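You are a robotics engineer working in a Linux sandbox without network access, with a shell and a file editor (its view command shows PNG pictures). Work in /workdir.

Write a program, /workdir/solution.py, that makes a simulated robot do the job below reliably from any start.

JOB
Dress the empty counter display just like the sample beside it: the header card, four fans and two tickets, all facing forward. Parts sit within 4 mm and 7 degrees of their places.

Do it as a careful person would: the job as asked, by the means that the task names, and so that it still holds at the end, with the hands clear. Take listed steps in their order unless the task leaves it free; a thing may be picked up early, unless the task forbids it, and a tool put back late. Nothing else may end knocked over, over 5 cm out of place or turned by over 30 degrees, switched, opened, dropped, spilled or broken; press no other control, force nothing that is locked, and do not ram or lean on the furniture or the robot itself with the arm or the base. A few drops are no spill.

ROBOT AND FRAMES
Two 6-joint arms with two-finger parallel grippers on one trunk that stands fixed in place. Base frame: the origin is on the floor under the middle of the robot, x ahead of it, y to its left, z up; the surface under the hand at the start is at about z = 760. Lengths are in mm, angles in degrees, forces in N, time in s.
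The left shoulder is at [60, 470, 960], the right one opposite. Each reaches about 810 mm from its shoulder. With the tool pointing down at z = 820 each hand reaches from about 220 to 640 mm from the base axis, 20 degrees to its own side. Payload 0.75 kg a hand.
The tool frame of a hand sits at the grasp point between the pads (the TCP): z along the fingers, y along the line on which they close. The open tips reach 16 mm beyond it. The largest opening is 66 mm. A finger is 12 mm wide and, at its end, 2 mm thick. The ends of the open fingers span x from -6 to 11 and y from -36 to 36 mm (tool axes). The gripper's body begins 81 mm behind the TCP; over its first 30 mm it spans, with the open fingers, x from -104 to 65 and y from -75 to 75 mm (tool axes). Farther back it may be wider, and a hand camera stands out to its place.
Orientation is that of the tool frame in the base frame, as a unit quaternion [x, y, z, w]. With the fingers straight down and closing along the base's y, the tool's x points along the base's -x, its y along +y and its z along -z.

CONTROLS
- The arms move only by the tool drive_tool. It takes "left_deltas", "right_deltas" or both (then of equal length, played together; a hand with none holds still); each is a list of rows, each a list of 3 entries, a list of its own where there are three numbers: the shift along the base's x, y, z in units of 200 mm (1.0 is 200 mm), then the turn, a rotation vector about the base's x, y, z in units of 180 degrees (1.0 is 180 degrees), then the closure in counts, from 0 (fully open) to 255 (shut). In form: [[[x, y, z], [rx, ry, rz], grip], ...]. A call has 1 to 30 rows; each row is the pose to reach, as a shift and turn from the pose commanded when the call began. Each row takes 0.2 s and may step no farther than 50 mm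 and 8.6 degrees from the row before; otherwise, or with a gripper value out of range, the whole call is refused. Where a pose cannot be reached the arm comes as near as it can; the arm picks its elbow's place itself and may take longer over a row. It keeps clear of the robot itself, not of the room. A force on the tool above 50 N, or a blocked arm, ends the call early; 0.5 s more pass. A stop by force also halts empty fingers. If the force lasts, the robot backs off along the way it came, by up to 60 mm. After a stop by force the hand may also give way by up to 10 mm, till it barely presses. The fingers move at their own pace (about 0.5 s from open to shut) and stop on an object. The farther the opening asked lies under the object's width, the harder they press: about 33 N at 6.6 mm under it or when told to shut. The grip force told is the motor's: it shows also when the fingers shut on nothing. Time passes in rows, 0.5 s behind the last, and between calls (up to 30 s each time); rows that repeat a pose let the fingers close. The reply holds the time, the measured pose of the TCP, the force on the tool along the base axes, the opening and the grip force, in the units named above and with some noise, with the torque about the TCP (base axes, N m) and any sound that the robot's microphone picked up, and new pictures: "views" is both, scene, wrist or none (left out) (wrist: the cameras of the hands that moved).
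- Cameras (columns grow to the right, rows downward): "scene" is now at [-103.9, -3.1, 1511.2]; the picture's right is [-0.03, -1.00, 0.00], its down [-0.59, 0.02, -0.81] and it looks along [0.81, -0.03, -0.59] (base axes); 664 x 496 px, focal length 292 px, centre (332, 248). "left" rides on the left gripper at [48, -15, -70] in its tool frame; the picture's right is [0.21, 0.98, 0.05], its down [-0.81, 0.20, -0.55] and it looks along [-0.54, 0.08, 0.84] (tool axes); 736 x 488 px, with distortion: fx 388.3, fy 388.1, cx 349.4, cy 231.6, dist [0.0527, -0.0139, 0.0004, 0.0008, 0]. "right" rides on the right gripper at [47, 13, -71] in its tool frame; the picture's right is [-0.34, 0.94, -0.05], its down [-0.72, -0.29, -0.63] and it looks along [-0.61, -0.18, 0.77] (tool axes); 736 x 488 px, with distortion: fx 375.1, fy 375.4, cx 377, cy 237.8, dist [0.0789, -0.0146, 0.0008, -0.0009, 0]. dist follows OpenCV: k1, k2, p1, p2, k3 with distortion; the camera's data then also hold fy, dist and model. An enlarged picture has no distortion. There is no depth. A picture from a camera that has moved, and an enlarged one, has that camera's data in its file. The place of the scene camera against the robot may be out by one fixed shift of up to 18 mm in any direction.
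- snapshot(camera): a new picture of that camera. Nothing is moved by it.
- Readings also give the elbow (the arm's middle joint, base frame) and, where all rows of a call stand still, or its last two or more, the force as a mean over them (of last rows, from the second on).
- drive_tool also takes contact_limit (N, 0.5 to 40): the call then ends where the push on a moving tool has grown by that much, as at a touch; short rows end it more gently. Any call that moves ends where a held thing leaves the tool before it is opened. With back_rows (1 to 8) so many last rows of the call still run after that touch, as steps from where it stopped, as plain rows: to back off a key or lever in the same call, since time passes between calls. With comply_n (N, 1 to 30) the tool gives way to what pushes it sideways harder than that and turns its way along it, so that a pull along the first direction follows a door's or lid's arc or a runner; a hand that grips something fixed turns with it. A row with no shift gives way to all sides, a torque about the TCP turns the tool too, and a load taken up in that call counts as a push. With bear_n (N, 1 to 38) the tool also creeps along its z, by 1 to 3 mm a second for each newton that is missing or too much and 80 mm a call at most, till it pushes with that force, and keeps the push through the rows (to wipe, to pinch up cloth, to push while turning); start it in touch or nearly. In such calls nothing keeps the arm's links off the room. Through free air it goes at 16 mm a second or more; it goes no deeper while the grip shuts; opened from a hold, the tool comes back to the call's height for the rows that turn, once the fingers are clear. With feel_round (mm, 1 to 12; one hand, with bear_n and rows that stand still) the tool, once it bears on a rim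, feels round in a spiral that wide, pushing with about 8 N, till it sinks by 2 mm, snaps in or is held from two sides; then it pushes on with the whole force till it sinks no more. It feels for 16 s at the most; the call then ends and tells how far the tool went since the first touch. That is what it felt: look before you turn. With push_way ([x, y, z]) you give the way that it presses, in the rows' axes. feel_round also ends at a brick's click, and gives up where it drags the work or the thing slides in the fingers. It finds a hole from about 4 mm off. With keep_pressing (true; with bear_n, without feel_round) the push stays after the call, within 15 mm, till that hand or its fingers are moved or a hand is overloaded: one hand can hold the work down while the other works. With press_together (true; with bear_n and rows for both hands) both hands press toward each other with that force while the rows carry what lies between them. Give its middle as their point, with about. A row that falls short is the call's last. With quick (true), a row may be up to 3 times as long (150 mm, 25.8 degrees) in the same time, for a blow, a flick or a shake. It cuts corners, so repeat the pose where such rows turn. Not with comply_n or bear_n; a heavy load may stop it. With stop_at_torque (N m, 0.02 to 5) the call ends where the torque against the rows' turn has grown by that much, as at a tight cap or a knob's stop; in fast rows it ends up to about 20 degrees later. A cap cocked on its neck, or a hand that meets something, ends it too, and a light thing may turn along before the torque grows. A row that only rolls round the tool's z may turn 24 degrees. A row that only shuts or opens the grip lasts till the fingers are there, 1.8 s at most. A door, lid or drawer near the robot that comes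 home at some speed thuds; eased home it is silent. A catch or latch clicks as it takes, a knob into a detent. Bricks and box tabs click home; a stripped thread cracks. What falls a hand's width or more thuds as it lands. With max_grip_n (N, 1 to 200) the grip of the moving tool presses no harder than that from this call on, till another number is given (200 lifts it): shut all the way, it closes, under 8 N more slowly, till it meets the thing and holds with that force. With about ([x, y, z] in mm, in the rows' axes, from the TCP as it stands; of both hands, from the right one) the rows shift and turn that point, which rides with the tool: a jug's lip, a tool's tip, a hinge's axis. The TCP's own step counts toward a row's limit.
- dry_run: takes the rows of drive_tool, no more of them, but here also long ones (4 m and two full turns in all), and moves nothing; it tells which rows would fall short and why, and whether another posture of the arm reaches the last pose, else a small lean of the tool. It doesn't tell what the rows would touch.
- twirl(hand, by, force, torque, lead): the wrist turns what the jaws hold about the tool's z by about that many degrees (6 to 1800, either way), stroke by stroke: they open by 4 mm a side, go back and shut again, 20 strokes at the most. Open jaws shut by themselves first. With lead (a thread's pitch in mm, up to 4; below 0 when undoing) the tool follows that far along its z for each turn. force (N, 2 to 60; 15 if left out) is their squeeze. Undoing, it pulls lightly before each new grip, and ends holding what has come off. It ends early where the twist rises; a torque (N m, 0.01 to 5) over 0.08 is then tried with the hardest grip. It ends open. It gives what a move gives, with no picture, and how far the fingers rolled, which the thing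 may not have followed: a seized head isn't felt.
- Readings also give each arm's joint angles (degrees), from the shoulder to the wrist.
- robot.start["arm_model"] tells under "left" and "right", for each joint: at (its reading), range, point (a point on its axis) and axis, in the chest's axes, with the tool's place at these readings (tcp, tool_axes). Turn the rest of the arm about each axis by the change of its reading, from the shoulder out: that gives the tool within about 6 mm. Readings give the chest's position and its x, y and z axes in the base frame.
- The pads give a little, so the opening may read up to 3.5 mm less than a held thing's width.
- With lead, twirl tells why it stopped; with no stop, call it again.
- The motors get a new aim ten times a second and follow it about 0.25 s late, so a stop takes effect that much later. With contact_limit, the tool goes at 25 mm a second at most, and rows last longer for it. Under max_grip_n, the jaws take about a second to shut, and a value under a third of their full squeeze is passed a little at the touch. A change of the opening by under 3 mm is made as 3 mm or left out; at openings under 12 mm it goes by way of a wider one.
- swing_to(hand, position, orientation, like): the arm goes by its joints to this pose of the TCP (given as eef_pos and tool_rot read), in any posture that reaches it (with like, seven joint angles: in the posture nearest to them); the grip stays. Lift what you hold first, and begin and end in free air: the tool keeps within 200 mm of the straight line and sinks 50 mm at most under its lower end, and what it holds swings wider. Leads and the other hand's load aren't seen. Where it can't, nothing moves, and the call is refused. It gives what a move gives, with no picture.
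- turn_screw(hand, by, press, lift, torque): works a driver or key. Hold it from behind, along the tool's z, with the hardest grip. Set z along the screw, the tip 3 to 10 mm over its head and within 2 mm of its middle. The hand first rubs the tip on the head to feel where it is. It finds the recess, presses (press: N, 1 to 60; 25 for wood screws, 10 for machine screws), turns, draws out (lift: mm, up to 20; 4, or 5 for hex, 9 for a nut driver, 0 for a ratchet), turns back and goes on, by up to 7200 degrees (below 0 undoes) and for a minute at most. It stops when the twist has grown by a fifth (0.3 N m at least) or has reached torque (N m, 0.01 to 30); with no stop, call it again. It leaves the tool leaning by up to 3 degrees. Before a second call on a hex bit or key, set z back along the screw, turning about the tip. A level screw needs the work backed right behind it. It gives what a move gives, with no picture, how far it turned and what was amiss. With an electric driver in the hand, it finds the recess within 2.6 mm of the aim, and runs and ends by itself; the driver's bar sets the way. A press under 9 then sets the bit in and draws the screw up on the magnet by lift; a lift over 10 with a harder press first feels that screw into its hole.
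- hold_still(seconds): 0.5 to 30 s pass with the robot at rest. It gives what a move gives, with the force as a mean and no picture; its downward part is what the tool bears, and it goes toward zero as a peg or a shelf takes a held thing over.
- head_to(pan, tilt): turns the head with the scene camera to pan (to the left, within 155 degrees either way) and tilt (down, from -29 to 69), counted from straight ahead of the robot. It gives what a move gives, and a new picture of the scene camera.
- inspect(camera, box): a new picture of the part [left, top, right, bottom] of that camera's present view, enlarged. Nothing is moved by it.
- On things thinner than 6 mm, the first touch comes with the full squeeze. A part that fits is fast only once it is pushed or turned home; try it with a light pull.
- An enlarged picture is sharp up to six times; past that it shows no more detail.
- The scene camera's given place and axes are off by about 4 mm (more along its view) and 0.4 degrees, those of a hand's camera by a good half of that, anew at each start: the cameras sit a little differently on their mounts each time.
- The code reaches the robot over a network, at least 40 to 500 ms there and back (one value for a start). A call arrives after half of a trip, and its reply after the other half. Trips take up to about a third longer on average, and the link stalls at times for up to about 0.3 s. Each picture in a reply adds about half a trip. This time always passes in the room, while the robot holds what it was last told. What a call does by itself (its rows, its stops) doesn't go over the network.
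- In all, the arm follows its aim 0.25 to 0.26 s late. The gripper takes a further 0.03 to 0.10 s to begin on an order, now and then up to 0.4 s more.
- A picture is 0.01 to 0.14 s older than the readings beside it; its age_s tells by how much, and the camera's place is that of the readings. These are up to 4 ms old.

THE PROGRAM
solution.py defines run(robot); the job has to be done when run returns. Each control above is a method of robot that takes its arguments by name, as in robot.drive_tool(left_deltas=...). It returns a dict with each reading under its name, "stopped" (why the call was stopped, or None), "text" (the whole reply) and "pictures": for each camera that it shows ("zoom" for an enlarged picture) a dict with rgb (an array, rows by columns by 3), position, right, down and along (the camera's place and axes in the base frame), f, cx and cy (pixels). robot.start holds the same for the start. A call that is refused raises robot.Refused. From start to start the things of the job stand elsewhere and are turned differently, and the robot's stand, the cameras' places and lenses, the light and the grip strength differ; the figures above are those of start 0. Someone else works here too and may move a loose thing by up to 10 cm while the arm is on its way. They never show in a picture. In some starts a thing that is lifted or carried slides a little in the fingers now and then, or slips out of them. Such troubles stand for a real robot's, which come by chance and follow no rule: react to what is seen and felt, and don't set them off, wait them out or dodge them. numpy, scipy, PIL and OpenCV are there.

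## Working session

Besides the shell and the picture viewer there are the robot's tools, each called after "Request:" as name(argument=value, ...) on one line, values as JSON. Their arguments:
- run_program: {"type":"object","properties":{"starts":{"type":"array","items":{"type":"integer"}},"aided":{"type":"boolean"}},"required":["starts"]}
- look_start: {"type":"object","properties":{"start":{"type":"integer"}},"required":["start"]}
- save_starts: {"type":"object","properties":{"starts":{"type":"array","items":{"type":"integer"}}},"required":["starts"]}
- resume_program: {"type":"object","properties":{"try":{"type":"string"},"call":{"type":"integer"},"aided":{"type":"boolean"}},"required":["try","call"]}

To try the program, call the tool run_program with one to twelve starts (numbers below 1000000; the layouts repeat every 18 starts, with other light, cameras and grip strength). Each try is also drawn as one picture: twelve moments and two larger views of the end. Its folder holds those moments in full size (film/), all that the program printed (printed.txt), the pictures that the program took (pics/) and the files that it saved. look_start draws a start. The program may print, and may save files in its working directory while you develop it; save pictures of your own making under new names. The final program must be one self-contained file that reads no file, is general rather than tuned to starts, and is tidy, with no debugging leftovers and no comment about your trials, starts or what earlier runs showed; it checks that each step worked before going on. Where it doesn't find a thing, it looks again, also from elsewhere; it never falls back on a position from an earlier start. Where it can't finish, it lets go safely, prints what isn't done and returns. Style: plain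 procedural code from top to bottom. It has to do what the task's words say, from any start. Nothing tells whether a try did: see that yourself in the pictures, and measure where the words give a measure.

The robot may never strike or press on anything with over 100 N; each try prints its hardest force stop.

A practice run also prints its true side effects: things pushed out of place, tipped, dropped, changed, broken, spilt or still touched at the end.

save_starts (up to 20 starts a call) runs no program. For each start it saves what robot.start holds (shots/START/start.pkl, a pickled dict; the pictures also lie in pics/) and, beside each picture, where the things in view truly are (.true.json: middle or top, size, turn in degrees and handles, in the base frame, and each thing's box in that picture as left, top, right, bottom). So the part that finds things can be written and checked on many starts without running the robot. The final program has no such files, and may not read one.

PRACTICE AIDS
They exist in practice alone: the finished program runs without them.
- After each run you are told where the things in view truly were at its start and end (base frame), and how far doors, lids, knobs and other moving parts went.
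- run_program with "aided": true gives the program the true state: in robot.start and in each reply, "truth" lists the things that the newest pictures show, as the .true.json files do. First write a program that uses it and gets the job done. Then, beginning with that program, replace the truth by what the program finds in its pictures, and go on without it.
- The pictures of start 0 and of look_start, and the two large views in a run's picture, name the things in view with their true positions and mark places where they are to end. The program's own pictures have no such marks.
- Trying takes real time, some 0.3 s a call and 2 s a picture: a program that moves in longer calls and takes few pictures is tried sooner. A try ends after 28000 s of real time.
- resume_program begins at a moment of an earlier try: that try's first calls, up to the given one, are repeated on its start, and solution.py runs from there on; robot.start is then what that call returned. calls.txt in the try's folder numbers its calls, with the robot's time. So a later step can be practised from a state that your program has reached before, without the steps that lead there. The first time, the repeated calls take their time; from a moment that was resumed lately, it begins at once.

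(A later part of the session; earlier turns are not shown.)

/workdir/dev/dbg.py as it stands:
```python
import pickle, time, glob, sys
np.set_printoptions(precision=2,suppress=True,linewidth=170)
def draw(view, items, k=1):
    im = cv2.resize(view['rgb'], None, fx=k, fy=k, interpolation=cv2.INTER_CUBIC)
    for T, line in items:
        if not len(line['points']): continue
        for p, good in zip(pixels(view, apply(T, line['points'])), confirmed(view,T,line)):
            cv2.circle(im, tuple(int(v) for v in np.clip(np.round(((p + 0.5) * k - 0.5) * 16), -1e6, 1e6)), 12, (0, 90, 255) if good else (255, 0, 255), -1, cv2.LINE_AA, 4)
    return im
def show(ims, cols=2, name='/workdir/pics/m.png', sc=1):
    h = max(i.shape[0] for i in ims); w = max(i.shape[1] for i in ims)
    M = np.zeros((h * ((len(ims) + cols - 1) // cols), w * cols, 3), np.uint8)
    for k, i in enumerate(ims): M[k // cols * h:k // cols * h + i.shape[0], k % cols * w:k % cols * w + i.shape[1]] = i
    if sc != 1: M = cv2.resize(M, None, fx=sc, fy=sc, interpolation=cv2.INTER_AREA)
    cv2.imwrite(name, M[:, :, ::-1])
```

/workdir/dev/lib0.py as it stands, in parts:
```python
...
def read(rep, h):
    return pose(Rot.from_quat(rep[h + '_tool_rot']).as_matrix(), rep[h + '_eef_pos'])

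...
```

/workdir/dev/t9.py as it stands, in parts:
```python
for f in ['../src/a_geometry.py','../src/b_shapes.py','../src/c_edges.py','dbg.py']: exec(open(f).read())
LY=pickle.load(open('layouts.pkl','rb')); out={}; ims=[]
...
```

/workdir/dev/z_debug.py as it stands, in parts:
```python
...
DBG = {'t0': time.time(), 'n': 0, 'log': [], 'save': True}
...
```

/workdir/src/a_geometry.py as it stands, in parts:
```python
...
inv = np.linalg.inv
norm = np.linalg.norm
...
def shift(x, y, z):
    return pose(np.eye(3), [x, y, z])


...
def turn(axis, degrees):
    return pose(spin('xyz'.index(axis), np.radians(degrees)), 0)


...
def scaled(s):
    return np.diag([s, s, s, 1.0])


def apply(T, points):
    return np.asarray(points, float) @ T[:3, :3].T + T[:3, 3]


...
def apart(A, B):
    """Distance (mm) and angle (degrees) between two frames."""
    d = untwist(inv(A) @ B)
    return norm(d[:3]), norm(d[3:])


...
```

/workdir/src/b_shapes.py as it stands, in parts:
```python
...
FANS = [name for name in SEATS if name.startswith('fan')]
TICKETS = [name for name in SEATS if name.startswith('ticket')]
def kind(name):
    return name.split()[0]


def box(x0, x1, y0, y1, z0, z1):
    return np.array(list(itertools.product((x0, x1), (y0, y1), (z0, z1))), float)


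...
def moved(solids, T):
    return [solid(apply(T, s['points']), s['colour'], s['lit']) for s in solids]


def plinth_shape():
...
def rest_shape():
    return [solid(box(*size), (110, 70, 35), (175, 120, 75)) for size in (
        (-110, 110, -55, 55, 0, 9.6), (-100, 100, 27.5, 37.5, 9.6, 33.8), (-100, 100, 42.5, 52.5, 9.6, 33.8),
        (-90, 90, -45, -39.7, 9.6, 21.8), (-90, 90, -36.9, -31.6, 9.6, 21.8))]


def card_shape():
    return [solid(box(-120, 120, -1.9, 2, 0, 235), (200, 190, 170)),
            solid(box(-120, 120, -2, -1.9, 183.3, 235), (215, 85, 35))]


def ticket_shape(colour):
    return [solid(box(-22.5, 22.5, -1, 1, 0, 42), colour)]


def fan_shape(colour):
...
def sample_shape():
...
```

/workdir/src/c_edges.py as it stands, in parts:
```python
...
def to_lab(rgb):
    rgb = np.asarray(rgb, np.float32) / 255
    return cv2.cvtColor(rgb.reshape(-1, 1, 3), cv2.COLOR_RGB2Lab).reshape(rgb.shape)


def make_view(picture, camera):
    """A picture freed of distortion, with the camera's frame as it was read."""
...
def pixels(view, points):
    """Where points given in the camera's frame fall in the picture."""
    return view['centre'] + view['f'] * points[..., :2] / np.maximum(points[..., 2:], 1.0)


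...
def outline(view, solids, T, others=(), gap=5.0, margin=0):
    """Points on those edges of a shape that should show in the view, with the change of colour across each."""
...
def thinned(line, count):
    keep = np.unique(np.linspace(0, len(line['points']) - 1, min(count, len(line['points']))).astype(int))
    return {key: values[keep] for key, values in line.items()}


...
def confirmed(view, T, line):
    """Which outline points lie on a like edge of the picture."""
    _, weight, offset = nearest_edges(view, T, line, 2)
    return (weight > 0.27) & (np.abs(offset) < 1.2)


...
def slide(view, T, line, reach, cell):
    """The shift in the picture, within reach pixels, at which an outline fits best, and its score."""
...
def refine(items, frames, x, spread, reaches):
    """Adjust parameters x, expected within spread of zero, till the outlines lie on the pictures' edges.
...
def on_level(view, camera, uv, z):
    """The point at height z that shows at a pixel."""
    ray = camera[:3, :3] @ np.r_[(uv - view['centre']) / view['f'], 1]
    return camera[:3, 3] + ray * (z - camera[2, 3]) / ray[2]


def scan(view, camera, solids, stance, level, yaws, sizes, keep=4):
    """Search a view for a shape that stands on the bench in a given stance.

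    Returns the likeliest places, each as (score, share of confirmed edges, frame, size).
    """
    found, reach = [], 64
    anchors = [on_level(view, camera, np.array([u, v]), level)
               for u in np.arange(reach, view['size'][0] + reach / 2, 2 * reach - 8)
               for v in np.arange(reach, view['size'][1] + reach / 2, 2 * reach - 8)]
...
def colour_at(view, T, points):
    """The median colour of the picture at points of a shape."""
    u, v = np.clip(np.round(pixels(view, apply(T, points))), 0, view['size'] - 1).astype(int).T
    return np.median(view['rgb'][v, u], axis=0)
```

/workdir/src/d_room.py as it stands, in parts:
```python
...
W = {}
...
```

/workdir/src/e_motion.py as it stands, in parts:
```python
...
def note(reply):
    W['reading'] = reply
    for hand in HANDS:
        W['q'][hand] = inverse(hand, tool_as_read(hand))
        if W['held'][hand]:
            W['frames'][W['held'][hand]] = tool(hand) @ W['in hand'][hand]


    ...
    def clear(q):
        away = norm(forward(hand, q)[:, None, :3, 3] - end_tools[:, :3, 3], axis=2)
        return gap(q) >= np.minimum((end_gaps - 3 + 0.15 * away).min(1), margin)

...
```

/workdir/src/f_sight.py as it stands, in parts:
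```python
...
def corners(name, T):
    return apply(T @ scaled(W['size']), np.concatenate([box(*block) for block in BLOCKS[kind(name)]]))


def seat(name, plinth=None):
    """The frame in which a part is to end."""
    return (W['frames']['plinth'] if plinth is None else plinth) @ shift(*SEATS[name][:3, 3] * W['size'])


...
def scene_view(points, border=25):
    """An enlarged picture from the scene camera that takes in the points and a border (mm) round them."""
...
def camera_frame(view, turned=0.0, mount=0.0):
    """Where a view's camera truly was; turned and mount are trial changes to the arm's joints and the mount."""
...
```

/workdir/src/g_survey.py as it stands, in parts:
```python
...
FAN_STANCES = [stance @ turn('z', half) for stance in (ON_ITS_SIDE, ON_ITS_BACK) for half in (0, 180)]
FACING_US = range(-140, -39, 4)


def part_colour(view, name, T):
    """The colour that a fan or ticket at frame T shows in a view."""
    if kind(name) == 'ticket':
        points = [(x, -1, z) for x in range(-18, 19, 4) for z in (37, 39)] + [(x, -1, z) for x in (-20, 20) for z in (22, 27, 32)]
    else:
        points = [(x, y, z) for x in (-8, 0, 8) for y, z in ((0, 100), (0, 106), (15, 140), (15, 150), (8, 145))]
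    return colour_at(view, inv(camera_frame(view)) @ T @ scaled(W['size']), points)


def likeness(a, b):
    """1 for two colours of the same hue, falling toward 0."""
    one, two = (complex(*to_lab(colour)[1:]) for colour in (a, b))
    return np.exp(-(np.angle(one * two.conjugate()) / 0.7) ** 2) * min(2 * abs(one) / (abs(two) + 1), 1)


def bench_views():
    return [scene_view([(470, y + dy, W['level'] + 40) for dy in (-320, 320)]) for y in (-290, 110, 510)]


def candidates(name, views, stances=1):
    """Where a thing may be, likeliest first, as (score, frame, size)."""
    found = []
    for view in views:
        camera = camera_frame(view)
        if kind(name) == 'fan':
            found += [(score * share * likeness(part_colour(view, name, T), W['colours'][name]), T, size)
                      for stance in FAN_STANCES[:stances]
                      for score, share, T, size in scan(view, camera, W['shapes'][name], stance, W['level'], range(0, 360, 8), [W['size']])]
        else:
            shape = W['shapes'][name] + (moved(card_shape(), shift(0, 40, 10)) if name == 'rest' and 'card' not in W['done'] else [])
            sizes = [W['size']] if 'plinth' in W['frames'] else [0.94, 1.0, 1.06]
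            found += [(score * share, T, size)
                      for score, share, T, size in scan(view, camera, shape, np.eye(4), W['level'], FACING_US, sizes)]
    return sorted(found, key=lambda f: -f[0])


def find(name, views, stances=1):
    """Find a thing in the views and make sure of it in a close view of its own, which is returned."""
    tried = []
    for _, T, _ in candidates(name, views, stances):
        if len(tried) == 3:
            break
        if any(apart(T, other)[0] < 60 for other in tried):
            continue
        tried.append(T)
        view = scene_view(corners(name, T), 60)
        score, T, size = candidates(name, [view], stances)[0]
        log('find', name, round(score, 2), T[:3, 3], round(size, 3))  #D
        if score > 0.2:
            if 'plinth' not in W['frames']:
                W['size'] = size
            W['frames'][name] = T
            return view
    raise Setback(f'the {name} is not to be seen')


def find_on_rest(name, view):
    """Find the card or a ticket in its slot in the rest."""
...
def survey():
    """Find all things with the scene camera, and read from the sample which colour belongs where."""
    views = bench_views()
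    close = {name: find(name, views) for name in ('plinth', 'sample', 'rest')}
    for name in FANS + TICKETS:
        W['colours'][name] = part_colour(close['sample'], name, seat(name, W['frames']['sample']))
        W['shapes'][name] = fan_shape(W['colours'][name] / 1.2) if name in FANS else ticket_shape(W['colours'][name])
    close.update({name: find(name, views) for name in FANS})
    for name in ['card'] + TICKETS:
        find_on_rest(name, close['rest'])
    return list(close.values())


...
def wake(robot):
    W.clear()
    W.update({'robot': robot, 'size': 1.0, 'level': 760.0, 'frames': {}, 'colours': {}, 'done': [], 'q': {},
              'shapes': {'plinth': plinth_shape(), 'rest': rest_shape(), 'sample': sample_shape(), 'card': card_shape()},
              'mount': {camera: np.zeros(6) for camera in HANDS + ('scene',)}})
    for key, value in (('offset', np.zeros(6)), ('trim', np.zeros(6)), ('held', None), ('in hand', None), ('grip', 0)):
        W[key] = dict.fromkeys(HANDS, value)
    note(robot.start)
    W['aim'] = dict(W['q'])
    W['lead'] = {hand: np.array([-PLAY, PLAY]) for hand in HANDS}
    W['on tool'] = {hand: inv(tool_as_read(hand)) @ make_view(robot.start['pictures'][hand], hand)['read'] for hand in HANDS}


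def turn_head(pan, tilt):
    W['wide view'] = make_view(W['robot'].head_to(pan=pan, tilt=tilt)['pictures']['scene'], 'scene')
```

```bash
cd /workdir/dev && cat > env.py <<'E'
import glob,json
for f in sorted(glob.glob('/workdir/src/*.py'))+['/workdir/dev/z_debug.py','/workdir/dev/dbg.py']: exec(compile(open(f).read(),f,'exec'))
DBG['save']=False
def loadpic(path):
    d=json.load(open(path[:-4]+'.json')); d['rgb']=cv2.imread(path)[:,:,::-1]; return d
def relab(o):
    if isinstance(o,dict):
        if 'rgb' in o and 'centre' in o: o['lab']=cv2.GaussianBlur(to_lab(o['rgb']),(0,0),0.7)
    elif isinstance(o,list):
        for v in o: relab(v)
def restore(path):
    w,data=pickle.load(open(glob.glob(path)[0],'rb')); W.clear(); W.update(w); relab(data)
    W['shapes']={'plinth': plinth_shape(), 'rest': rest_shape(), 'sample': sample_shape(), 'card': card_shape()}
    for n,c in W['colours'].items(): W['shapes'][n]=fan_shape(c/1.2) if n in FANS else ticket_shape(c)
    return data
E
cat > t13.py <<'E'
exec(open('env.py').read())
ims=[]
for s in (1,9):
    p=loadpic(f'../runs/012_start{s}/pics/016_zoom.png'); print({k:v for k,v in p.items() if k!='rgb'})
    v=make_view(p,'scene')
    M=rest_shape()+moved(card_shape(),shift(0,40,10))
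    r=max(scan(v,v['read'],M,np.eye(4),760,FACING_US,[1.012 if s==1 else 1.1]),key=lambda r:r[0]*r[1]); print(r)
    T=inv(v['read'])@r[2]@scaled(r[3]); ims.append(draw(v,[(T,outline(v,M,T))]))
show(ims)
E
python3 t13.py
```

```text
{'position': [-115.7, 7.9, 1490.4], 'right': [0.0863, -0.9963, 0.0], 'down': [-0.741, -0.0642, -0.6684], 'along': [0.6659, 0.0577, -0.7438], 'f': 1667.8, 'cx': 65.8, 'cy': 271.9, 'age_s': 0.031}
(np.float32(0.24863577), np.float64(0.4552683896620278), array([[  0.06,   1.  ,   0.  , 553.3 ],
       [ -1.  ,   0.06,  -0.  , -89.14],
       [ -0.  ,   0.  ,   1.  , 760.  ],
       [  0.  ,   0.  ,   0.  ,   1.  ]]), np.float64(1.015055502054282))Traceback (most recent call last):
  File "/workdir/dev/t13.py", line 4, in <module>
    p=loadpic(f'../runs/012_start{s}/pics/016_zoom.png'); print({k:v for k,v in p.items() if k!='rgb'})
  File "<string>", line 5, in loadpic
FileNotFoundError: [Errno 2] No such file or directory: '../runs/012_start9/pics/016_zoom.json'
```

View /workdir/pics/m.png

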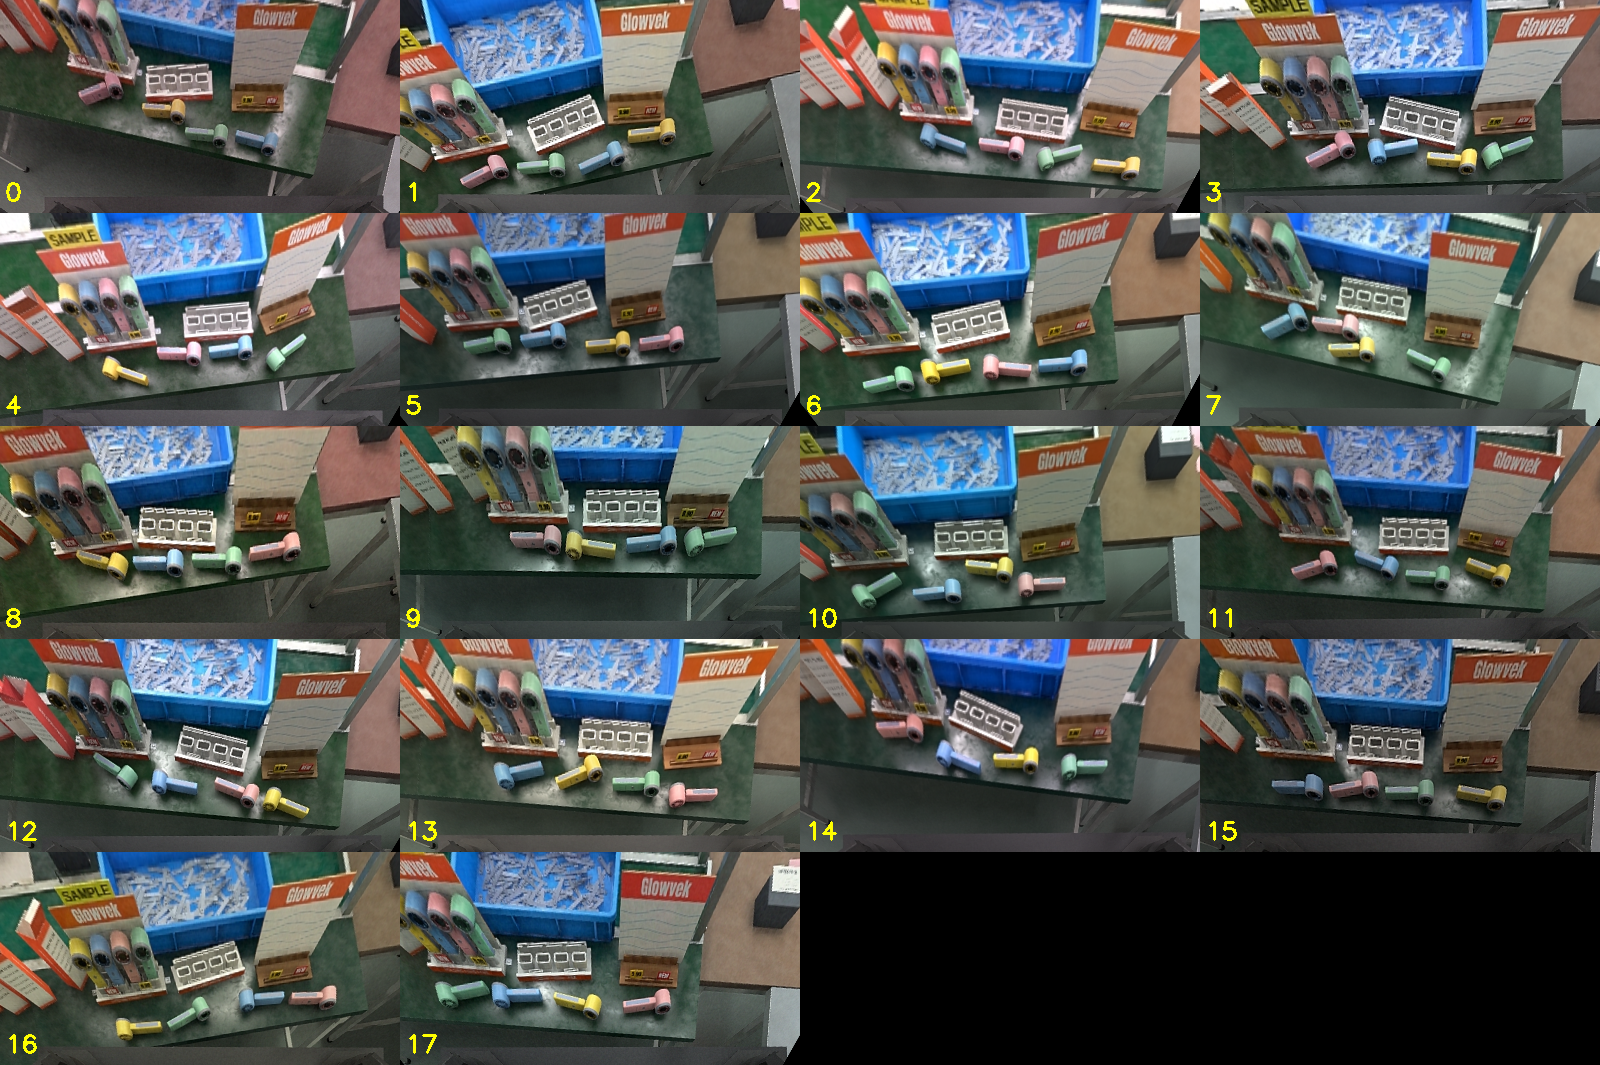

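```bash
cd /workdir && python3 - <<'E'
s=open('src/g_survey.py').read()
s=s.replace('''def candidates(name, views, stances=1):''','''def sought_shape(name):
    with_card = name == 'rest' and 'card' not in W['taken']
    return W['shapes'][name] + (moved(card_shape(), shift(0, 40, 10)) if with_card else [])


def candidates(name, views, stances=1):''')
s=s.replace("""            shape = W['shapes'][name] + (moved(card_shape(), shift(0, 40, 10)) if name == 'rest' and 'card' not in W['done'] else [])\n""","")
s=s.replace("    found = []\n    for view in views:","    found, shape = [], sought_shape(name)\n    for view in views:").replace("scan(view, camera, W['shapes'][name], stance","scan(view, camera, shape, stance")
s=s.replace("view = scene_view(corners(name, T), 60)","view = scene_view(apply(T, np.concatenate([s['points'] for s in sought_shape(name)])), 45)")
s=s.replace("'done': [],","'done': [], 'taken': set(),")
s=s.replace("""    for name in ['card'] + TICKETS:
        find_on_rest(name, close['rest'])
""","""    close['tickets'] = scene_view(corners('rest', W['frames']['rest']))
    for name in ['card'] + TICKETS:
        find_on_rest(name, close['rest' if name == 'card' else 'tickets'])
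""")
open('src/g_survey.py','w').write(s)
E
cd dev && cat > t14.py <<'E'
exec(open('env.py').read())
LY=pickle.load(open('lay.pkl','rb'))
class Fake:
    def __init__(s,L):
        s.start=L[0]; s.head=[r for r in L if r['tag']=='head'][0]; s.tiles=[r['pictures']['zoom'] for r in L if r['tag']=='tile']
    def head_to(s,**k): return s.head
    def inspect(s,camera,box):
        p=s.head['pictures']['scene']; k=664/(box[2]-box[0]); o=dict(p,f=p['f']*k,cx=(p['cx']-box[0])*k,cy=(p['cy']-box[1])*k); im=np.zeros((496,664,3),np.uint8)
        for t in [p]+s.tiles:
            a=o['f']/t['f']; cv2.warpAffine(np.ascontiguousarray(t['rgb']),np.array([[a,0,o['cx']-.5-a*(t['cx']-.5)],[0,a,o['cy']-.5-a*(t['cy']-.5)]]),(664,496),im,cv2.INTER_CUBIC,cv2.BORDER_TRANSPARENT)
        o['rgb']=im; return {'pictures':{'zoom':o}}
def log(*a): DBG['log'].append('%s:%.2f'%(a[1][0]+a[1][-1],a[2]))
for s in map(int,sys.argv[1:]):
    R=Fake(pickle.load(open(glob.glob(f'../runs/01[01]_start{s}/log.pkl')[0],'rb'))); wake(R); note(R.head); turn_head(5,48); DBG['log']=[]
    try: survey()
    except Setback as e: print(e)
    tr=LY[s]['frames']; d={n:W['frames'][n][:2,3]-tr[n][:2,3] for n in W['frames']}; m=np.median(list(d.values()),0)
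    print(s,' '.join(DBG['log']),'maxerr',round(max(norm(v-m) for v in d.values())),round(max(apart(W['frames'][n],tr[n])[1] for n in d)),flush=True)
E
export OMP_NUM_THREADS=1 OPENBLAS_NUM_THREADS=1; (python3 t14.py 0 1 2 3 4 5 6 7 8 > o1.txt 2>&1 &  python3 t14.py 9 10 11 12 13 14 15 16 17 > o2.txt 2>&1; wait); cat o1.txt o2.txt
```

```text
the fan 2 is not to be seen
0 ph:0.49 se:0.16 se:0.34 rt:0.27 f1:0.46 f2:0.09 f2:0.04 f2:0.04 maxerr 14 1
the fan 2 is not to be seen
1 ph:0.58 se:0.43 rt:0.42 f1:0.48 f2:0.13 f2:0.04 f2:0.04 maxerr 5 0
2 ph:0.55 se:0.21 rt:0.42 f1:0.45 f2:0.26 f3:0.34 f4:0.36 cd:0.59 t1:0.29 t2:0.46 maxerr 10 1
3 ph:0.56 se:0.32 rt:0.38 f1:0.48 f2:0.24 f3:0.38 f4:0.43 cd:0.57 t1:0.41 t2:0.47 maxerr 426 8
4 ph:0.52 se:0.37 rt:0.35 f1:0.50 f2:0.30 f3:0.26 f4:0.21 cd:0.63 t1:0.42 t2:0.47 maxerr 560 138
the ticket 1 is not on the rest
5 ph:0.54 se:0.35 rt:0.35 f1:0.37 f2:0.22 f3:0.21 f4:0.31 cd:0.62 t1:0.14 maxerr 197 2
the fan 2 is not to be seen
6 ph:0.57 se:0.11 se:0.38 rt:0.34 f1:0.55 f2:0.20 f2:0.03 f2:0.03 maxerr 11 0
the fan 2 is not to be seen
7 ph:0.59 se:0.15 se:0.15 se:0.36 rt:0.38 f1:0.37 f2:0.04 f2:0.03 f2:0.03 maxerr 6 1
the sample is not to be seen
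8 ph:0.51 se:0.14 se:0.09 se:0.16 maxerr 0 0
the fan 2 is not to be seen
9 ph:0.62 se:0.22 rt:0.30 f1:0.52 f2:0.20 f2:0.00 f2:0.20 maxerr 11 0
the fan 2 is not to be seen
10 ph:0.59 se:0.37 rt:0.34 f1:0.36 f2:0.10 f2:0.03 f2:0.05 maxerr 3 1
the sample is not to be seen
11 ph:0.64 se:0.20 se:0.18 se:0.18 maxerr 0 0
the fan 2 is not to be seen
12 ph:0.32 se:0.20 rt:0.32 f1:0.34 f2:0.09 f2:0.04 f2:0.05 maxerr 11 1
13 ph:0.54 se:0.43 rt:0.40 f1:0.45 f2:0.43 f3:0.23 f4:0.37 cd:0.63 t1:0.45 t2:0.47 maxerr 10 1
the fan 2 is not to be seen
14 ph:0.52 se:0.31 rt:0.37 f1:0.47 f2:0.18 f2:0.05 f2:0.04 maxerr 8 1
the fan 2 is not to be seen
15 ph:0.66 se:0.39 rt:0.37 f1:0.29 f2:0.09 f2:0.08 f2:0.06 maxerr 2 0
the fan 2 is not to be seen
16 ph:0.62 se:0.38 rt:0.40 f1:0.52 f2:0.13 f2:0.04 f2:0.07 maxerr 4 1
the fan 2 is not to be seen
17 ph:0.63 se:0.43 rt:0.41 f1:0.40 f2:0.18 f2:0.03 f2:0.02 maxerr 2 1
```

```bash
cd /workdir && python3 - <<'E'
s=open('src/g_survey.py').read()
a=s.index("def part_colour"); b=s.index("def likeness")
s=s[:a]+'''def part_colour(view, name, T):
    """The colour that a fan's head or a ticket's margin shows in a view, for the part at frame T."""
    ahead = inv(camera_frame(view)) @ T @ scaled(W['size'])
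    if kind(name) == 'ticket':
        points = [(x, -1, z) for x in range(-18, 19, 4) for z in (36, 38)] + [(x, -1, z) for x in (-20, 20) for z in (22, 27, 32)]
    else:
        x, _, z = inv(ahead)[:3, 3] - [0, 0, 145]
        points = [(28 * np.cos(a), y, 145 + 28 * np.sin(a)) for a in np.arctan2(z, x) + np.linspace(-0.6, 0.6, 7)
                  for y in range(-10, 19, 4)]
    return colour_at(view, ahead, points)


'''+s[b:]
open('src/g_survey.py','w').write(s)
E
cd dev && cat > t15.py <<'E'
exec(open('t14.py').read().split('for s in map')[0])
ims=[]
for s in range(18):
    R=Fake(pickle.load(open(glob.glob(f'../runs/01[01]_start{s}/log.pkl')[0],'rb'))); wake(R); note(R.head); turn_head(5,48)
    W.update(size=LY[s]['size'],level=LY[s]['level']); tr=LY[s]['frames']; W['frames']={'plinth':tr['plinth']}
    v=scene_view(corners('plinth',tr['plinth']),60); sc,T,size=candidates('plinth',[v])[0]; O=shift(*T[:3,3]-tr['plinth'][:3,3]); W['size']=size
    white=colour_at(v,inv(v['read'])@T@scaled(size),[(x,-49,23.7) for x in range(-130,130,10)])
    v=scene_view(corners('sample',O@tr['sample']),45); sc,T,size=candidates('sample',[v])[0]
    if s in(8,11): A=inv(v['read'])@T@scaled(size); ims.append(draw(v,[(A,outline(v,W['shapes']['sample'],A))]))
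    o=''
    for n in FANS+TICKETS:
        u=scene_view(corners(n,O@tr[n]))
        for c in (part_colour(v,n,seat(n,T)),part_colour(u,n,O@tr[n])):
            z=complex(*to_lab(c/white*white.mean())[1:]); o+=' %3d/%2d'%(np.angle(z,1)%360,abs(z))
        o+=' |'
    print('%2d %.2f'%(s,sc),white.astype(int),o)
show(ims)
E
python3 t15.py
```

```text
 0 0.33 [232 226 222]   86/40  86/35 | 272/18 258/18 |  12/23   1/23 | 154/16 149/17 |  24/31  18/ 9 |  84/44  94/36 |
 1 0.42 [254 254 255]   88/48  87/46 | 260/18 247/18 |  23/25  10/21 | 151/26 147/25 |  32/34  60/27 |  87/54  83/40 |
 2 0.21 [255 236 241]   87/54  92/47 | 254/22 245/22 |  13/27 356/13 | 155/33 153/27 |  20/11  57/10 |  90/47  95/38 |
 3 0.33 [255 255 255]   96/43 104/60 | 272/21 250/26 |  23/18   6/25 | 169/18 153/28 |  35/26  59/16 |  94/40  85/29 |
 4 0.36 [255 255 255]   82/43  90/56 | 264/20 251/23 |   4/25 344/17 | 155/18 153/24 |  18/22  29/41 |  86/52  85/52 |
 5 0.34 [249 249 245]   85/38  91/55 | 260/18 255/27 |   7/20   5/26 | 155/23 156/24 |  20/19  42/36 |  90/48  94/47 |
 6 0.17 [255 255 255]  150/26  99/68 |  91/48 254/28 | 259/19  22/21 |  24/24 151/31 |  37/13  42/ 9 | 111/ 4  91/40 |
 7 0.35 [232 250 231]  101/35  95/44 | 266/18 254/23 |  24/19   1/21 | 161/20 153/24 |  31/16  48/35 |  94/44  97/41 |
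 8 0.35 [254 255 254]   85/46  95/65 | 244/12 208/12 |  26/24  47/17 | 142/29 144/24 |  30/29  35/32 |  83/47  88/45 |
 9 0.38 [231 254 242]   92/43  95/42 | 259/19 252/20 |  17/21   8/18 | 157/24 156/19 |  27/35  30/23 |  90/51  95/43 |
10 0.14 [218 235 217]   93/34  95/50 | 270/17 263/27 |  22/16   8/19 | 164/17 161/20 |  42/ 4  37/42 | 101/27  90/50 |
11 0.39 [227 229 220]   94/41  93/50 | 271/19 262/27 |  30/19  10/22 | 165/18 157/23 |  31/16  34/11 |  93/45  80/28 |
12 0.38 [243 240 236]   88/38  98/57 | 260/16 265/29 |  11/20  24/22 | 156/24 164/22 |  27/21  46/19 |  92/42  93/40 |
13 0.44 [255 255 251]   91/49  99/55 | 257/15 242/20 |  31/25  25/22 | 149/24 146/31 |  33/29  29/45 |  92/57  91/53 |
14 0.31 [255 255 255]   92/51 104/69 | 280/27 259/23 |  28/27  25/30 | 170/17 164/22 |  33/23  22/13 |  90/47  76/39 |
15 0.40 [217 211 208]   96/40  97/40 | 270/18 262/20 |  36/18  15/14 | 166/19 158/17 |  39/24  39/25 |  97/43  94/37 |
16 0.38 [229 228 205]   95/43  97/49 | 271/20 263/25 |  33/17  18/20 | 161/18 160/20 |  39/26  33/37 |  97/43  88/48 |
17 0.43 [199 205 198]   96/44  95/55 | 271/22 264/28 |  18/23  14/22 | 160/25 161/22 |  29/34  20/14 |  92/42  77/28 |
```

```bash
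cd /workdir && python3 - <<'E'
s=open('src/c_edges.py').read()
a=s.index("def scan(")
s=s[:a]+'''def distinct(places, count):
    """The best few of a list of (score, position, yaw, size) that differ from each other."""
    kept = []
    for place in sorted(places, key=lambda p: -p[0]):
        if len(kept) < count and all(norm(place[1] - p[1]) > 12 or abs((place[2] - p[2] + 180) % 360 - 180) > 10 for p in kept):
            kept.append(place)
    return kept


def scan(view, camera, solids, stance, level, yaws, sizes):
    """Search a view for a shape that stands on the bench in a given stance.

    Returns the likeliest places, each as (score, frame, size).
    """
    def seen_at(at, yaw, size):
        return inv(camera) @ shift(*at) @ turn('z', yaw) @ scaled(size) @ stance

    def slid(line, at, yaw, size, reach, cell):
        offset, score = slide(view, seen_at(at, yaw, size), line, reach, cell)
        return score, on_level(view, camera, pixels(view, apply(inv(camera), at)) + offset, level), yaw, size

    anchors = [on_level(view, camera, np.array([u, v]), level)
               for u in range(64, view['size'][0] + 32, 120) for v in range(64, view['size'][1] + 32, 120)]
    rough, closer, places = [], [], []
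    for yaw in yaws:
        line = thinned(outline(view, solids, seen_at(np.mean(anchors, axis=0), yaw, 1), margin=300), 120)
        rough += [slid(line, anchor, yaw, size, 64, 4) for anchor in anchors for size in sizes]
    for _, at, yaw, size in distinct(rough, 12):
        line = thinned(outline(view, solids, seen_at(at, yaw, size), margin=300), 250)
        closer += [slid(line, at, yaw + d, size * k, 16, 2) for d in (-4, -2, 0, 2, 4) for k in (0.985, 1, 1.015)]
    for _, at, yaw, size in distinct(closer, 4):
        def frames(x):
            return [seen_at(at + [x[0], x[1], 0], yaw + x[2], size + x[3] / 100)]

        line = outline(view, solids, frames(np.zeros(4))[0], margin=300)
        x, _ = refine([(view, line)], frames, np.zeros(4), [10, 10, 5, 1], (5, 4, 3, 2, 2))
        T = frames(x)[0]
        size += x[3] / 100
        places.append((slide(view, T, line, 0, 2)[1] * confirmed(view, T, line).mean(), camera @ T @ scaled(1 / size), size))
    return places


def colour_at(view, T, points):
    """The colour of the picture at points of a shape, leaving out the paler half of them."""
    u, v = np.clip(np.round(pixels(view, apply(T, points))), 0, view['size'] - 1).astype(int).T
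    strength = norm(view['lab'][v, u, 1:], axis=1)
    return np.median(view['rgb'][v, u][strength >= np.median(strength)], axis=0)


'''
open('src/c_edges.py','w').write(s)
s=open('src/g_survey.py').read()
s=s.replace("[(x, -1, z) for x in range(-18, 19, 4) for z in (36, 38)] + [(x, -1, z) for x in (-20, 20) for z in (22, 27, 32)]","[(x, -1, z) for x in range(-19, 20, 2) for z in range(20, 40, 2)]")
s=s.replace("score * share * likeness","score * likeness").replace("for score, share, T, size in scan(view, camera, shape, stance","for score, T, size in scan(view, camera, shape, stance")
s=s.replace("""            found += [(score * share, T, size)
                      for score, share, T, size in scan(view, camera, shape, np.eye(4), W['level'], FACING_US, sizes)]""","""            found += scan(view, camera, shape, np.eye(4), W['level'], FACING_US, sizes)""")
open('src/g_survey.py','w').write(s)
E
cd dev; export OMP_NUM_THREADS=1 OPENBLAS_NUM_THREADS=1; time (python3 t14.py 0 1 2 3 4 5 6 7 8 > o1.txt 2>&1 &  python3 t14.py 9 10 11 12 13 14 15 16 17 > o2.txt 2>&1; wait); cat o1.txt o2.txt
```

```text
the fan 2 is not to be seen
0 ph:0.50 se:0.34 rt:0.39 f1:0.46 f2:0.16 f2:0.03 f2:0.04 maxerr 4 1
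1 ph:0.29 se:0.42 rt:0.41 f1:0.50 f2:0.29 f3:0.40 f4:0.45 cd:0.65 t1:0.40 t2:0.53 maxerr 14 1
2 ph:0.22 se:0.40 rt:0.41 f1:0.46 f2:0.34 f3:0.36 f4:0.36 cd:0.63 t1:0.31 t2:0.47 maxerr 60 1
3 ph:0.57 se:0.32 rt:0.36 f1:0.51 f2:0.29 f3:0.39 f4:0.49 cd:0.57 t1:0.34 t2:0.43 maxerr 11 1
4 ph:0.53 se:0.37 rt:0.41 f1:0.49 f2:0.28 f3:0.38 f4:0.48 cd:0.62 t1:0.29 t2:0.50 maxerr 3 1
the ticket 1 is not on the rest
5 ph:0.32 se:0.34 rt:0.35 f1:0.41 f2:0.26 f3:0.38 f4:0.40 cd:0.59 t1:0.10 maxerr 20 1
6 ph:0.57 se:0.37 rt:0.34 f1:0.54 f2:0.29 f3:0.44 f4:0.45 cd:0.53 t1:0.32 t2:0.49 maxerr 21 1
the fan 2 is not to be seen
7 ph:0.26 se:0.36 rt:0.38 f1:0.45 f2:0.14 f2:0.02 f2:0.15 maxerr 61 1
8 ph:0.46 se:0.33 rt:0.36 f1:0.40 f2:0.28 f3:0.38 f4:0.37 cd:0.62 t1:0.31 t2:0.45 maxerr 5 1
9 ph:0.25 se:0.36 rt:0.30 f1:0.53 f2:0.26 f3:0.43 f4:0.50 cd:0.54 t1:0.42 t2:0.44 maxerr 79 0
the fan 2 is not to be seen
10 ph:0.60 se:0.37 rt:0.34 f1:0.41 f2:0.14 f2:0.04 f2:0.02 maxerr 3 0
the rest is not to be seen
11 ph:0.64 se:0.39 rt:0.14 rt:0.14 rt:0.06 maxerr 2 0
the fan 2 is not to be seen
12 ph:0.64 se:0.38 rt:0.32 f1:0.49 f2:0.17 f2:0.04 f2:0.03 maxerr 8 1
13 ph:0.54 se:0.43 rt:0.40 f1:0.47 f2:0.40 f3:0.48 f4:0.40 cd:0.64 t1:0.37 t2:0.49 maxerr 10 0
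the fan 2 is not to be seen
14 ph:0.49 se:0.31 rt:0.37 f1:0.47 f2:0.18 f2:0.05 f2:0.04 maxerr 8 1
the fan 2 is not to be seen
15 ph:0.15 ph:0.29 se:0.39 rt:0.37 f1:0.41 f2:0.15 f2:0.08 f2:0.06 maxerr 72 0
the fan 2 is not to be seen
16 ph:0.62 se:0.38 rt:0.41 f1:0.52 f2:0.14 f2:0.04 f2:0.04 maxerr 4 1
17 ph:0.63 se:0.43 rt:0.40 f1:0.42 f2:0.24 f3:0.34 f4:0.45 cd:0.65 t1:0.21 t2:0.33 maxerr 4 1
real	4m42.469s
user	8m52.953s
sys	0m1.269s
```

```bash
cd /workdir/dev && cat > t16.py <<'E'
exec(open('t14.py').read().split('for s in map')[0])
ims=[]
for s,n in ((2,'plinth'),(11,'rest'),(10,'fan 2'),(16,'fan 2')):
    R=Fake(pickle.load(open(glob.glob(f'../runs/01[01]_start{s}/log.pkl')[0],'rb'))); wake(R); note(R.head); turn_head(5,48); tr=LY[s]['frames']
    if n!='plinth':
        find('plinth',[scene_view(corners('plinth',tr['plinth']),80)]); v=find('sample',[scene_view(corners('sample',tr['sample']),60)])
    if n in FANS:
        W['colours'][n]=c=part_colour(v,n,seat(n,W['frames']['sample'])); W['shapes'][n]=fan_shape(c/1.2); print(c)
    v=scene_view(apply(tr[n],np.concatenate([s['points'] for s in sought_shape(n)])),45); C=candidates(n,[v]); print([(round(float(c[0]),2),c[1][:2,3].round(),round(c[2],3)) for c in C],tr[n][:2,3])
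    A=inv(v['read'])@C[0][1]@scaled(C[0][2]); ims.append(draw(v,[(A,outline(v,sought_shape(n),A))]))
show(ims)
E
python3 t16.py
```

```text
[(0.22, array([ 497., -141.]), np.float64(0.998)), (0.13, array([526.,  54.]), np.float64(0.998)), (0.12, array([ 487., -206.]), np.float64(0.998)), (0.1, array([ 490., -189.]), np.float64(0.999))] [494. -72.]
[(0.14, array([ 540., -286.]), np.float64(0.943)), (0.12, array([ 524., -294.]), np.float64(0.98)), (0.11, array([ 537., -307.]), np.float64(0.942)), (0.1, array([ 530., -259.]), np.float64(0.979))] [ 522.18 -283.48]
[ 74.  101.5 122.5]
[(0.14, array([310., 377.]), np.float64(1.024)), (0.0, array([322., 261.]), np.float64(1.039)), (0.0, array([319., 289.]), np.float64(1.036)), (0.0, array([318., 304.]), np.float64(1.025))] [303.9  372.28]
[ 90.5 117.  137. ]
[(0.14, array([ 401., -267.]), np.float64(0.966)), (0.05, array([ 402., -275.]), np.float64(0.964)), (0.0, array([ 399., -233.]), np.float64(0.966)), (0.0, array([ 394., -175.]), np.float64(0.964))] [ 395.06 -270.93]
```

View /workdir/pics/m.png

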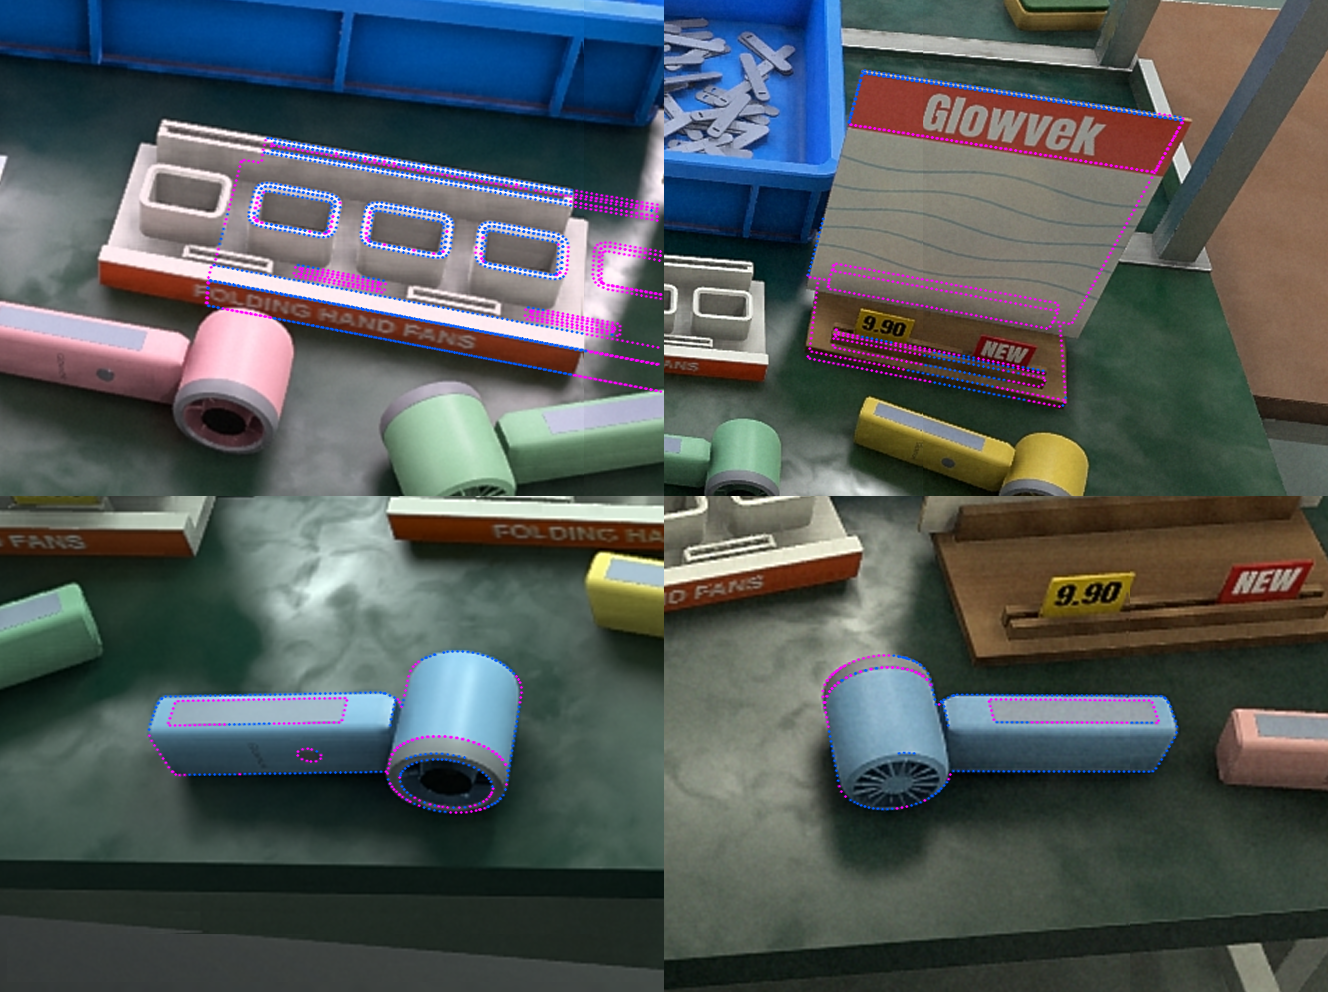

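```bash
cd /workdir/dev && cat > t16.py <<'E'
exec(open('t14.py').read().split('for s in map')[0])
d0=distinct
def distinct(p,c):
    r=d0(p,c); print([(round(float(a[0]),2),a[1][:2].round().tolist(),a[2],round(a[3],3)) for a in r]); return r
for s,n in ((2,'plinth'),):
    R=Fake(pickle.load(open(glob.glob(f'../runs/01[01]_start{s}/log.pkl')[0],'rb'))); wake(R); note(R.head); turn_head(5,48); tr=LY[s]['frames']
    v=scene_view(apply(tr[n],np.concatenate([s['points'] for s in sought_shape(n)])),45); C=candidates(n,[v])
    T=inv(v['read'])@C[0][1]@shift(-66,0,0); l=outline(v,W['shapes'][n],T)
    for cell in (2,3,4,6):
      for k in (120,300): print(cell,k,[round(float(slide(v,T@turn('z',a)@shift(0,b,0),thinned(l,k),12,cell)[1]),2) for a in (-2,-1,0,1,2) for b in (0,1.2)])
E
python3 t16.py
```

```text
[(0.28, [486.0, -205.0], -100, 1.0), (0.28, [515.0, -11.0], -100, 1.06), (0.26, [495.0, -143.0], -100, 1.0), (0.26, [509.0, -79.0], -100, 0.94), (0.26, [513.0, -23.0], -100, 1.06), (0.21, [506.0, -91.0], -100, 0.94), (0.19, [482.0, -226.0], -100, 1.0), (0.16, [523.0, 54.0], -96, 1.0), (0.15, [514.0, -64.0], -100, 1.06), (0.14, [508.0, -110.0], -96, 1.06), (0.13, [493.0, -187.0], -96, 1.0), (0.13, [492.0, -171.0], -96, 0.94)]
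[(0.36, [497.0, -141.0], -98, 1.0), (0.28, [526.0, 53.0], -98, 0.985), (0.28, [487.0, -207.0], -98, 1.0), (0.25, [490.0, -188.0], -98, 1.0)]
2 120 [0.19, 0.21, 0.4, 0.42, 0.6, 0.61, 0.43, 0.46, 0.19, 0.16]
2 300 [0.2, 0.21, 0.45, 0.43, 0.62, 0.62, 0.44, 0.44, 0.21, 0.21]
3 120 [0.18, 0.21, 0.41, 0.36, 0.58, 0.53, 0.44, 0.36, 0.19, 0.18]
3 300 [0.21, 0.2, 0.44, 0.39, 0.58, 0.55, 0.46, 0.39, 0.23, 0.21]
4 120 [0.21, 0.23, 0.35, 0.34, 0.54, 0.4, 0.38, 0.3, 0.17, 0.29]
4 300 [0.21, 0.23, 0.41, 0.33, 0.54, 0.42, 0.42, 0.36, 0.23, 0.24]
6 120 [0.17, 0.19, 0.29, 0.26, 0.35, 0.28, 0.28, 0.24, 0.15, 0.16]
6 300 [0.22, 0.22, 0.34, 0.28, 0.39, 0.32, 0.32, 0.29, 0.22, 0.22]
```

```bash
cd /workdir && ls -l --time-style=full-iso runs/012_start*/dbg.txt runs/012_start*/pics/000_scene.png runs/012_start*/film.png | cut -c30-; python3 - <<'E'
s=open('src/c_edges.py').read()
s=s.replace('''    for _, at, yaw, size in distinct(rough, 12):
        line = thinned(outline(view, solids, seen_at(at, yaw, size), margin=300), 250)
        closer += [slid(line, at, yaw + d, size * k, 16, 2) for d in (-4, -2, 0, 2, 4) for k in (0.985, 1, 1.015)]
''','''    for _, at, yaw, size in distinct(rough, 12):
        line = thinned(outline(view, solids, seen_at(at, yaw, size), margin=300), 200)
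        for step in (2.5, 1.5, 0.8):
            trials = [(yaw + d, size + k) for d in (-step, 0, step) for k in (-step / 150, 0, step / 150)
                      if min(sizes) - 0.012 < size + k < max(sizes) + 0.012]
            score, at, yaw, size = max((slid(line, at, *trial, 16, 2) for trial in trials), key=lambda p: p[0])
        closer.append((score, at, yaw, size))
''')
open('src/c_edges.py','w').write(s)
s=open('src/g_survey.py').read()
s=s.replace("[0.94, 1.0, 1.06]","np.arange(0.88, 1.15, 0.035)").replace("range(-140, -39, 4)","range(-135, -44, 3)")
s=s.replace("fan_shape(W['colours'][name] / 1.2) if name in FANS else ticket_shape(W['colours'][name])","coloured_shape(name)")
s=s.replace('''def bench_views():''','''def coloured_shape(name):
    colour = W['colours'][name]
    return fan_shape(colour * 135 / (colour @ [0.3, 0.6, 0.1])) if name in FANS else ticket_shape(colour * 175 / colour.max())


def bench_views():''')
open('src/g_survey.py','w').write(s)
s=open('dev/env.py').read()
s=s.replace("fan_shape(c/1.2) if n in FANS else ticket_shape(c)","coloured_shape(n)")
open('dev/env.py','w').write(s)
E
cd dev; export OMP_NUM_THREADS=1 OPENBLAS_NUM_THREADS=1; (python3 t14.py 0 5 7 > o1.txt 2>&1 &  python3 -m cProfile -s tottime t14.py 2 11 > o2.txt 2>&1; wait); cat o1.txt; head -22 o2.txt | cut -c1-150
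```

```text
338 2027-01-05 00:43:11.339306887 +0000 runs/012_start1/dbg.txt
057 1970-01-01 00:00:00.000000000 +0000 runs/012_start1/film.png
456 1970-01-01 00:00:00.000000000 +0000 runs/012_start1/pics/000_scene.png
336 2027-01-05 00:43:14.967307020 +0000 runs/012_start5/dbg.txt
205 1970-01-01 00:00:00.000000000 +0000 runs/012_start5/film.png
304 1970-01-01 00:00:00.000000000 +0000 runs/012_start5/pics/000_scene.png
338 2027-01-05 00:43:15.711307047 +0000 runs/012_start9/dbg.txt
409 1970-01-01 00:00:00.000000000 +0000 runs/012_start9/film.png
023 1970-01-01 00:00:00.000000000 +0000 runs/012_start9/pics/000_scene.png
the fan 2 is not to be seen
0 ph:0.49 se:0.34 rt:0.38 f1:0.46 f2:0.19 f2:0.03 f2:0.00 maxerr 4 1
the ticket 1 is not on the rest
5 ph:0.54 se:0.35 rt:0.35 f1:0.41 f2:0.34 f3:0.38 f4:0.40 cd:0.63 t1:0.10 maxerr 18 1
the ticket 1 is not on the rest
7 ph:0.59 se:0.36 rt:0.38 f1:0.46 f2:0.21 f3:0.30 f4:0.42 cd:0.61 t1:0.16 maxerr 11 1
2 ph:0.56 se:0.40 rt:0.41 f1:0.45 f2:0.34 f3:0.33 f4:0.39 cd:0.60 t1:0.31 t2:0.49 maxerr 10 1
the rest is not to be seen
11 ph:0.64 se:0.39 rt:0.14 rt:0.13 rt:0.06 maxerr 2 0
         65713959 function calls (61663950 primitive calls) in 77.868 seconds

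   Ordered by: internal time

   ncalls  tottime  percall  cumtime  percall filename:lineno(function)
    88780   38.148    0.000   46.561    0.001 c_edges.py:129(slide)
     2253    9.887    0.004   19.826    0.009 c_edges.py:35(cast)
   924374    7.498    0.000    7.498    0.000 {method 'reduce' of 'numpy.ufunc' objects}
   369325    2.085    0.000    2.085    0.000 c_edges.py:25(pixels)
23227517/19192484    1.941    0.000    9.296    0.000 {built-in method builtins.max}
 23149128    1.740    0.000    1.740    0.000 {built-in method builtins.min}
   495297    1.584    0.000    1.654    0.000 a_geometry.py:78(apply)
     2253    1.218    0.001   22.751    0.010 c_edges.py:66(outline)
    92041    0.805    0.000    3.289    0.000 c_edges.py:30(normals)
   198117    0.727    0.000    0.727    0.000 {method 'argmax' of 'numpy.ndarray' objects}
   187579    0.704    0.000    1.588    0.000 _linalg.py:557(inv)
     1008    0.667    0.001    1.117    0.001 c_edges.py:97(nearest_edges)
   124939    0.563    0.000    0.563    0.000 {method 'nonzero' of 'numpy.ndarray' objects}
    89601    0.561    0.000    0.781    0.000 _index_tricks_impl.py:344(__getitem__)
```

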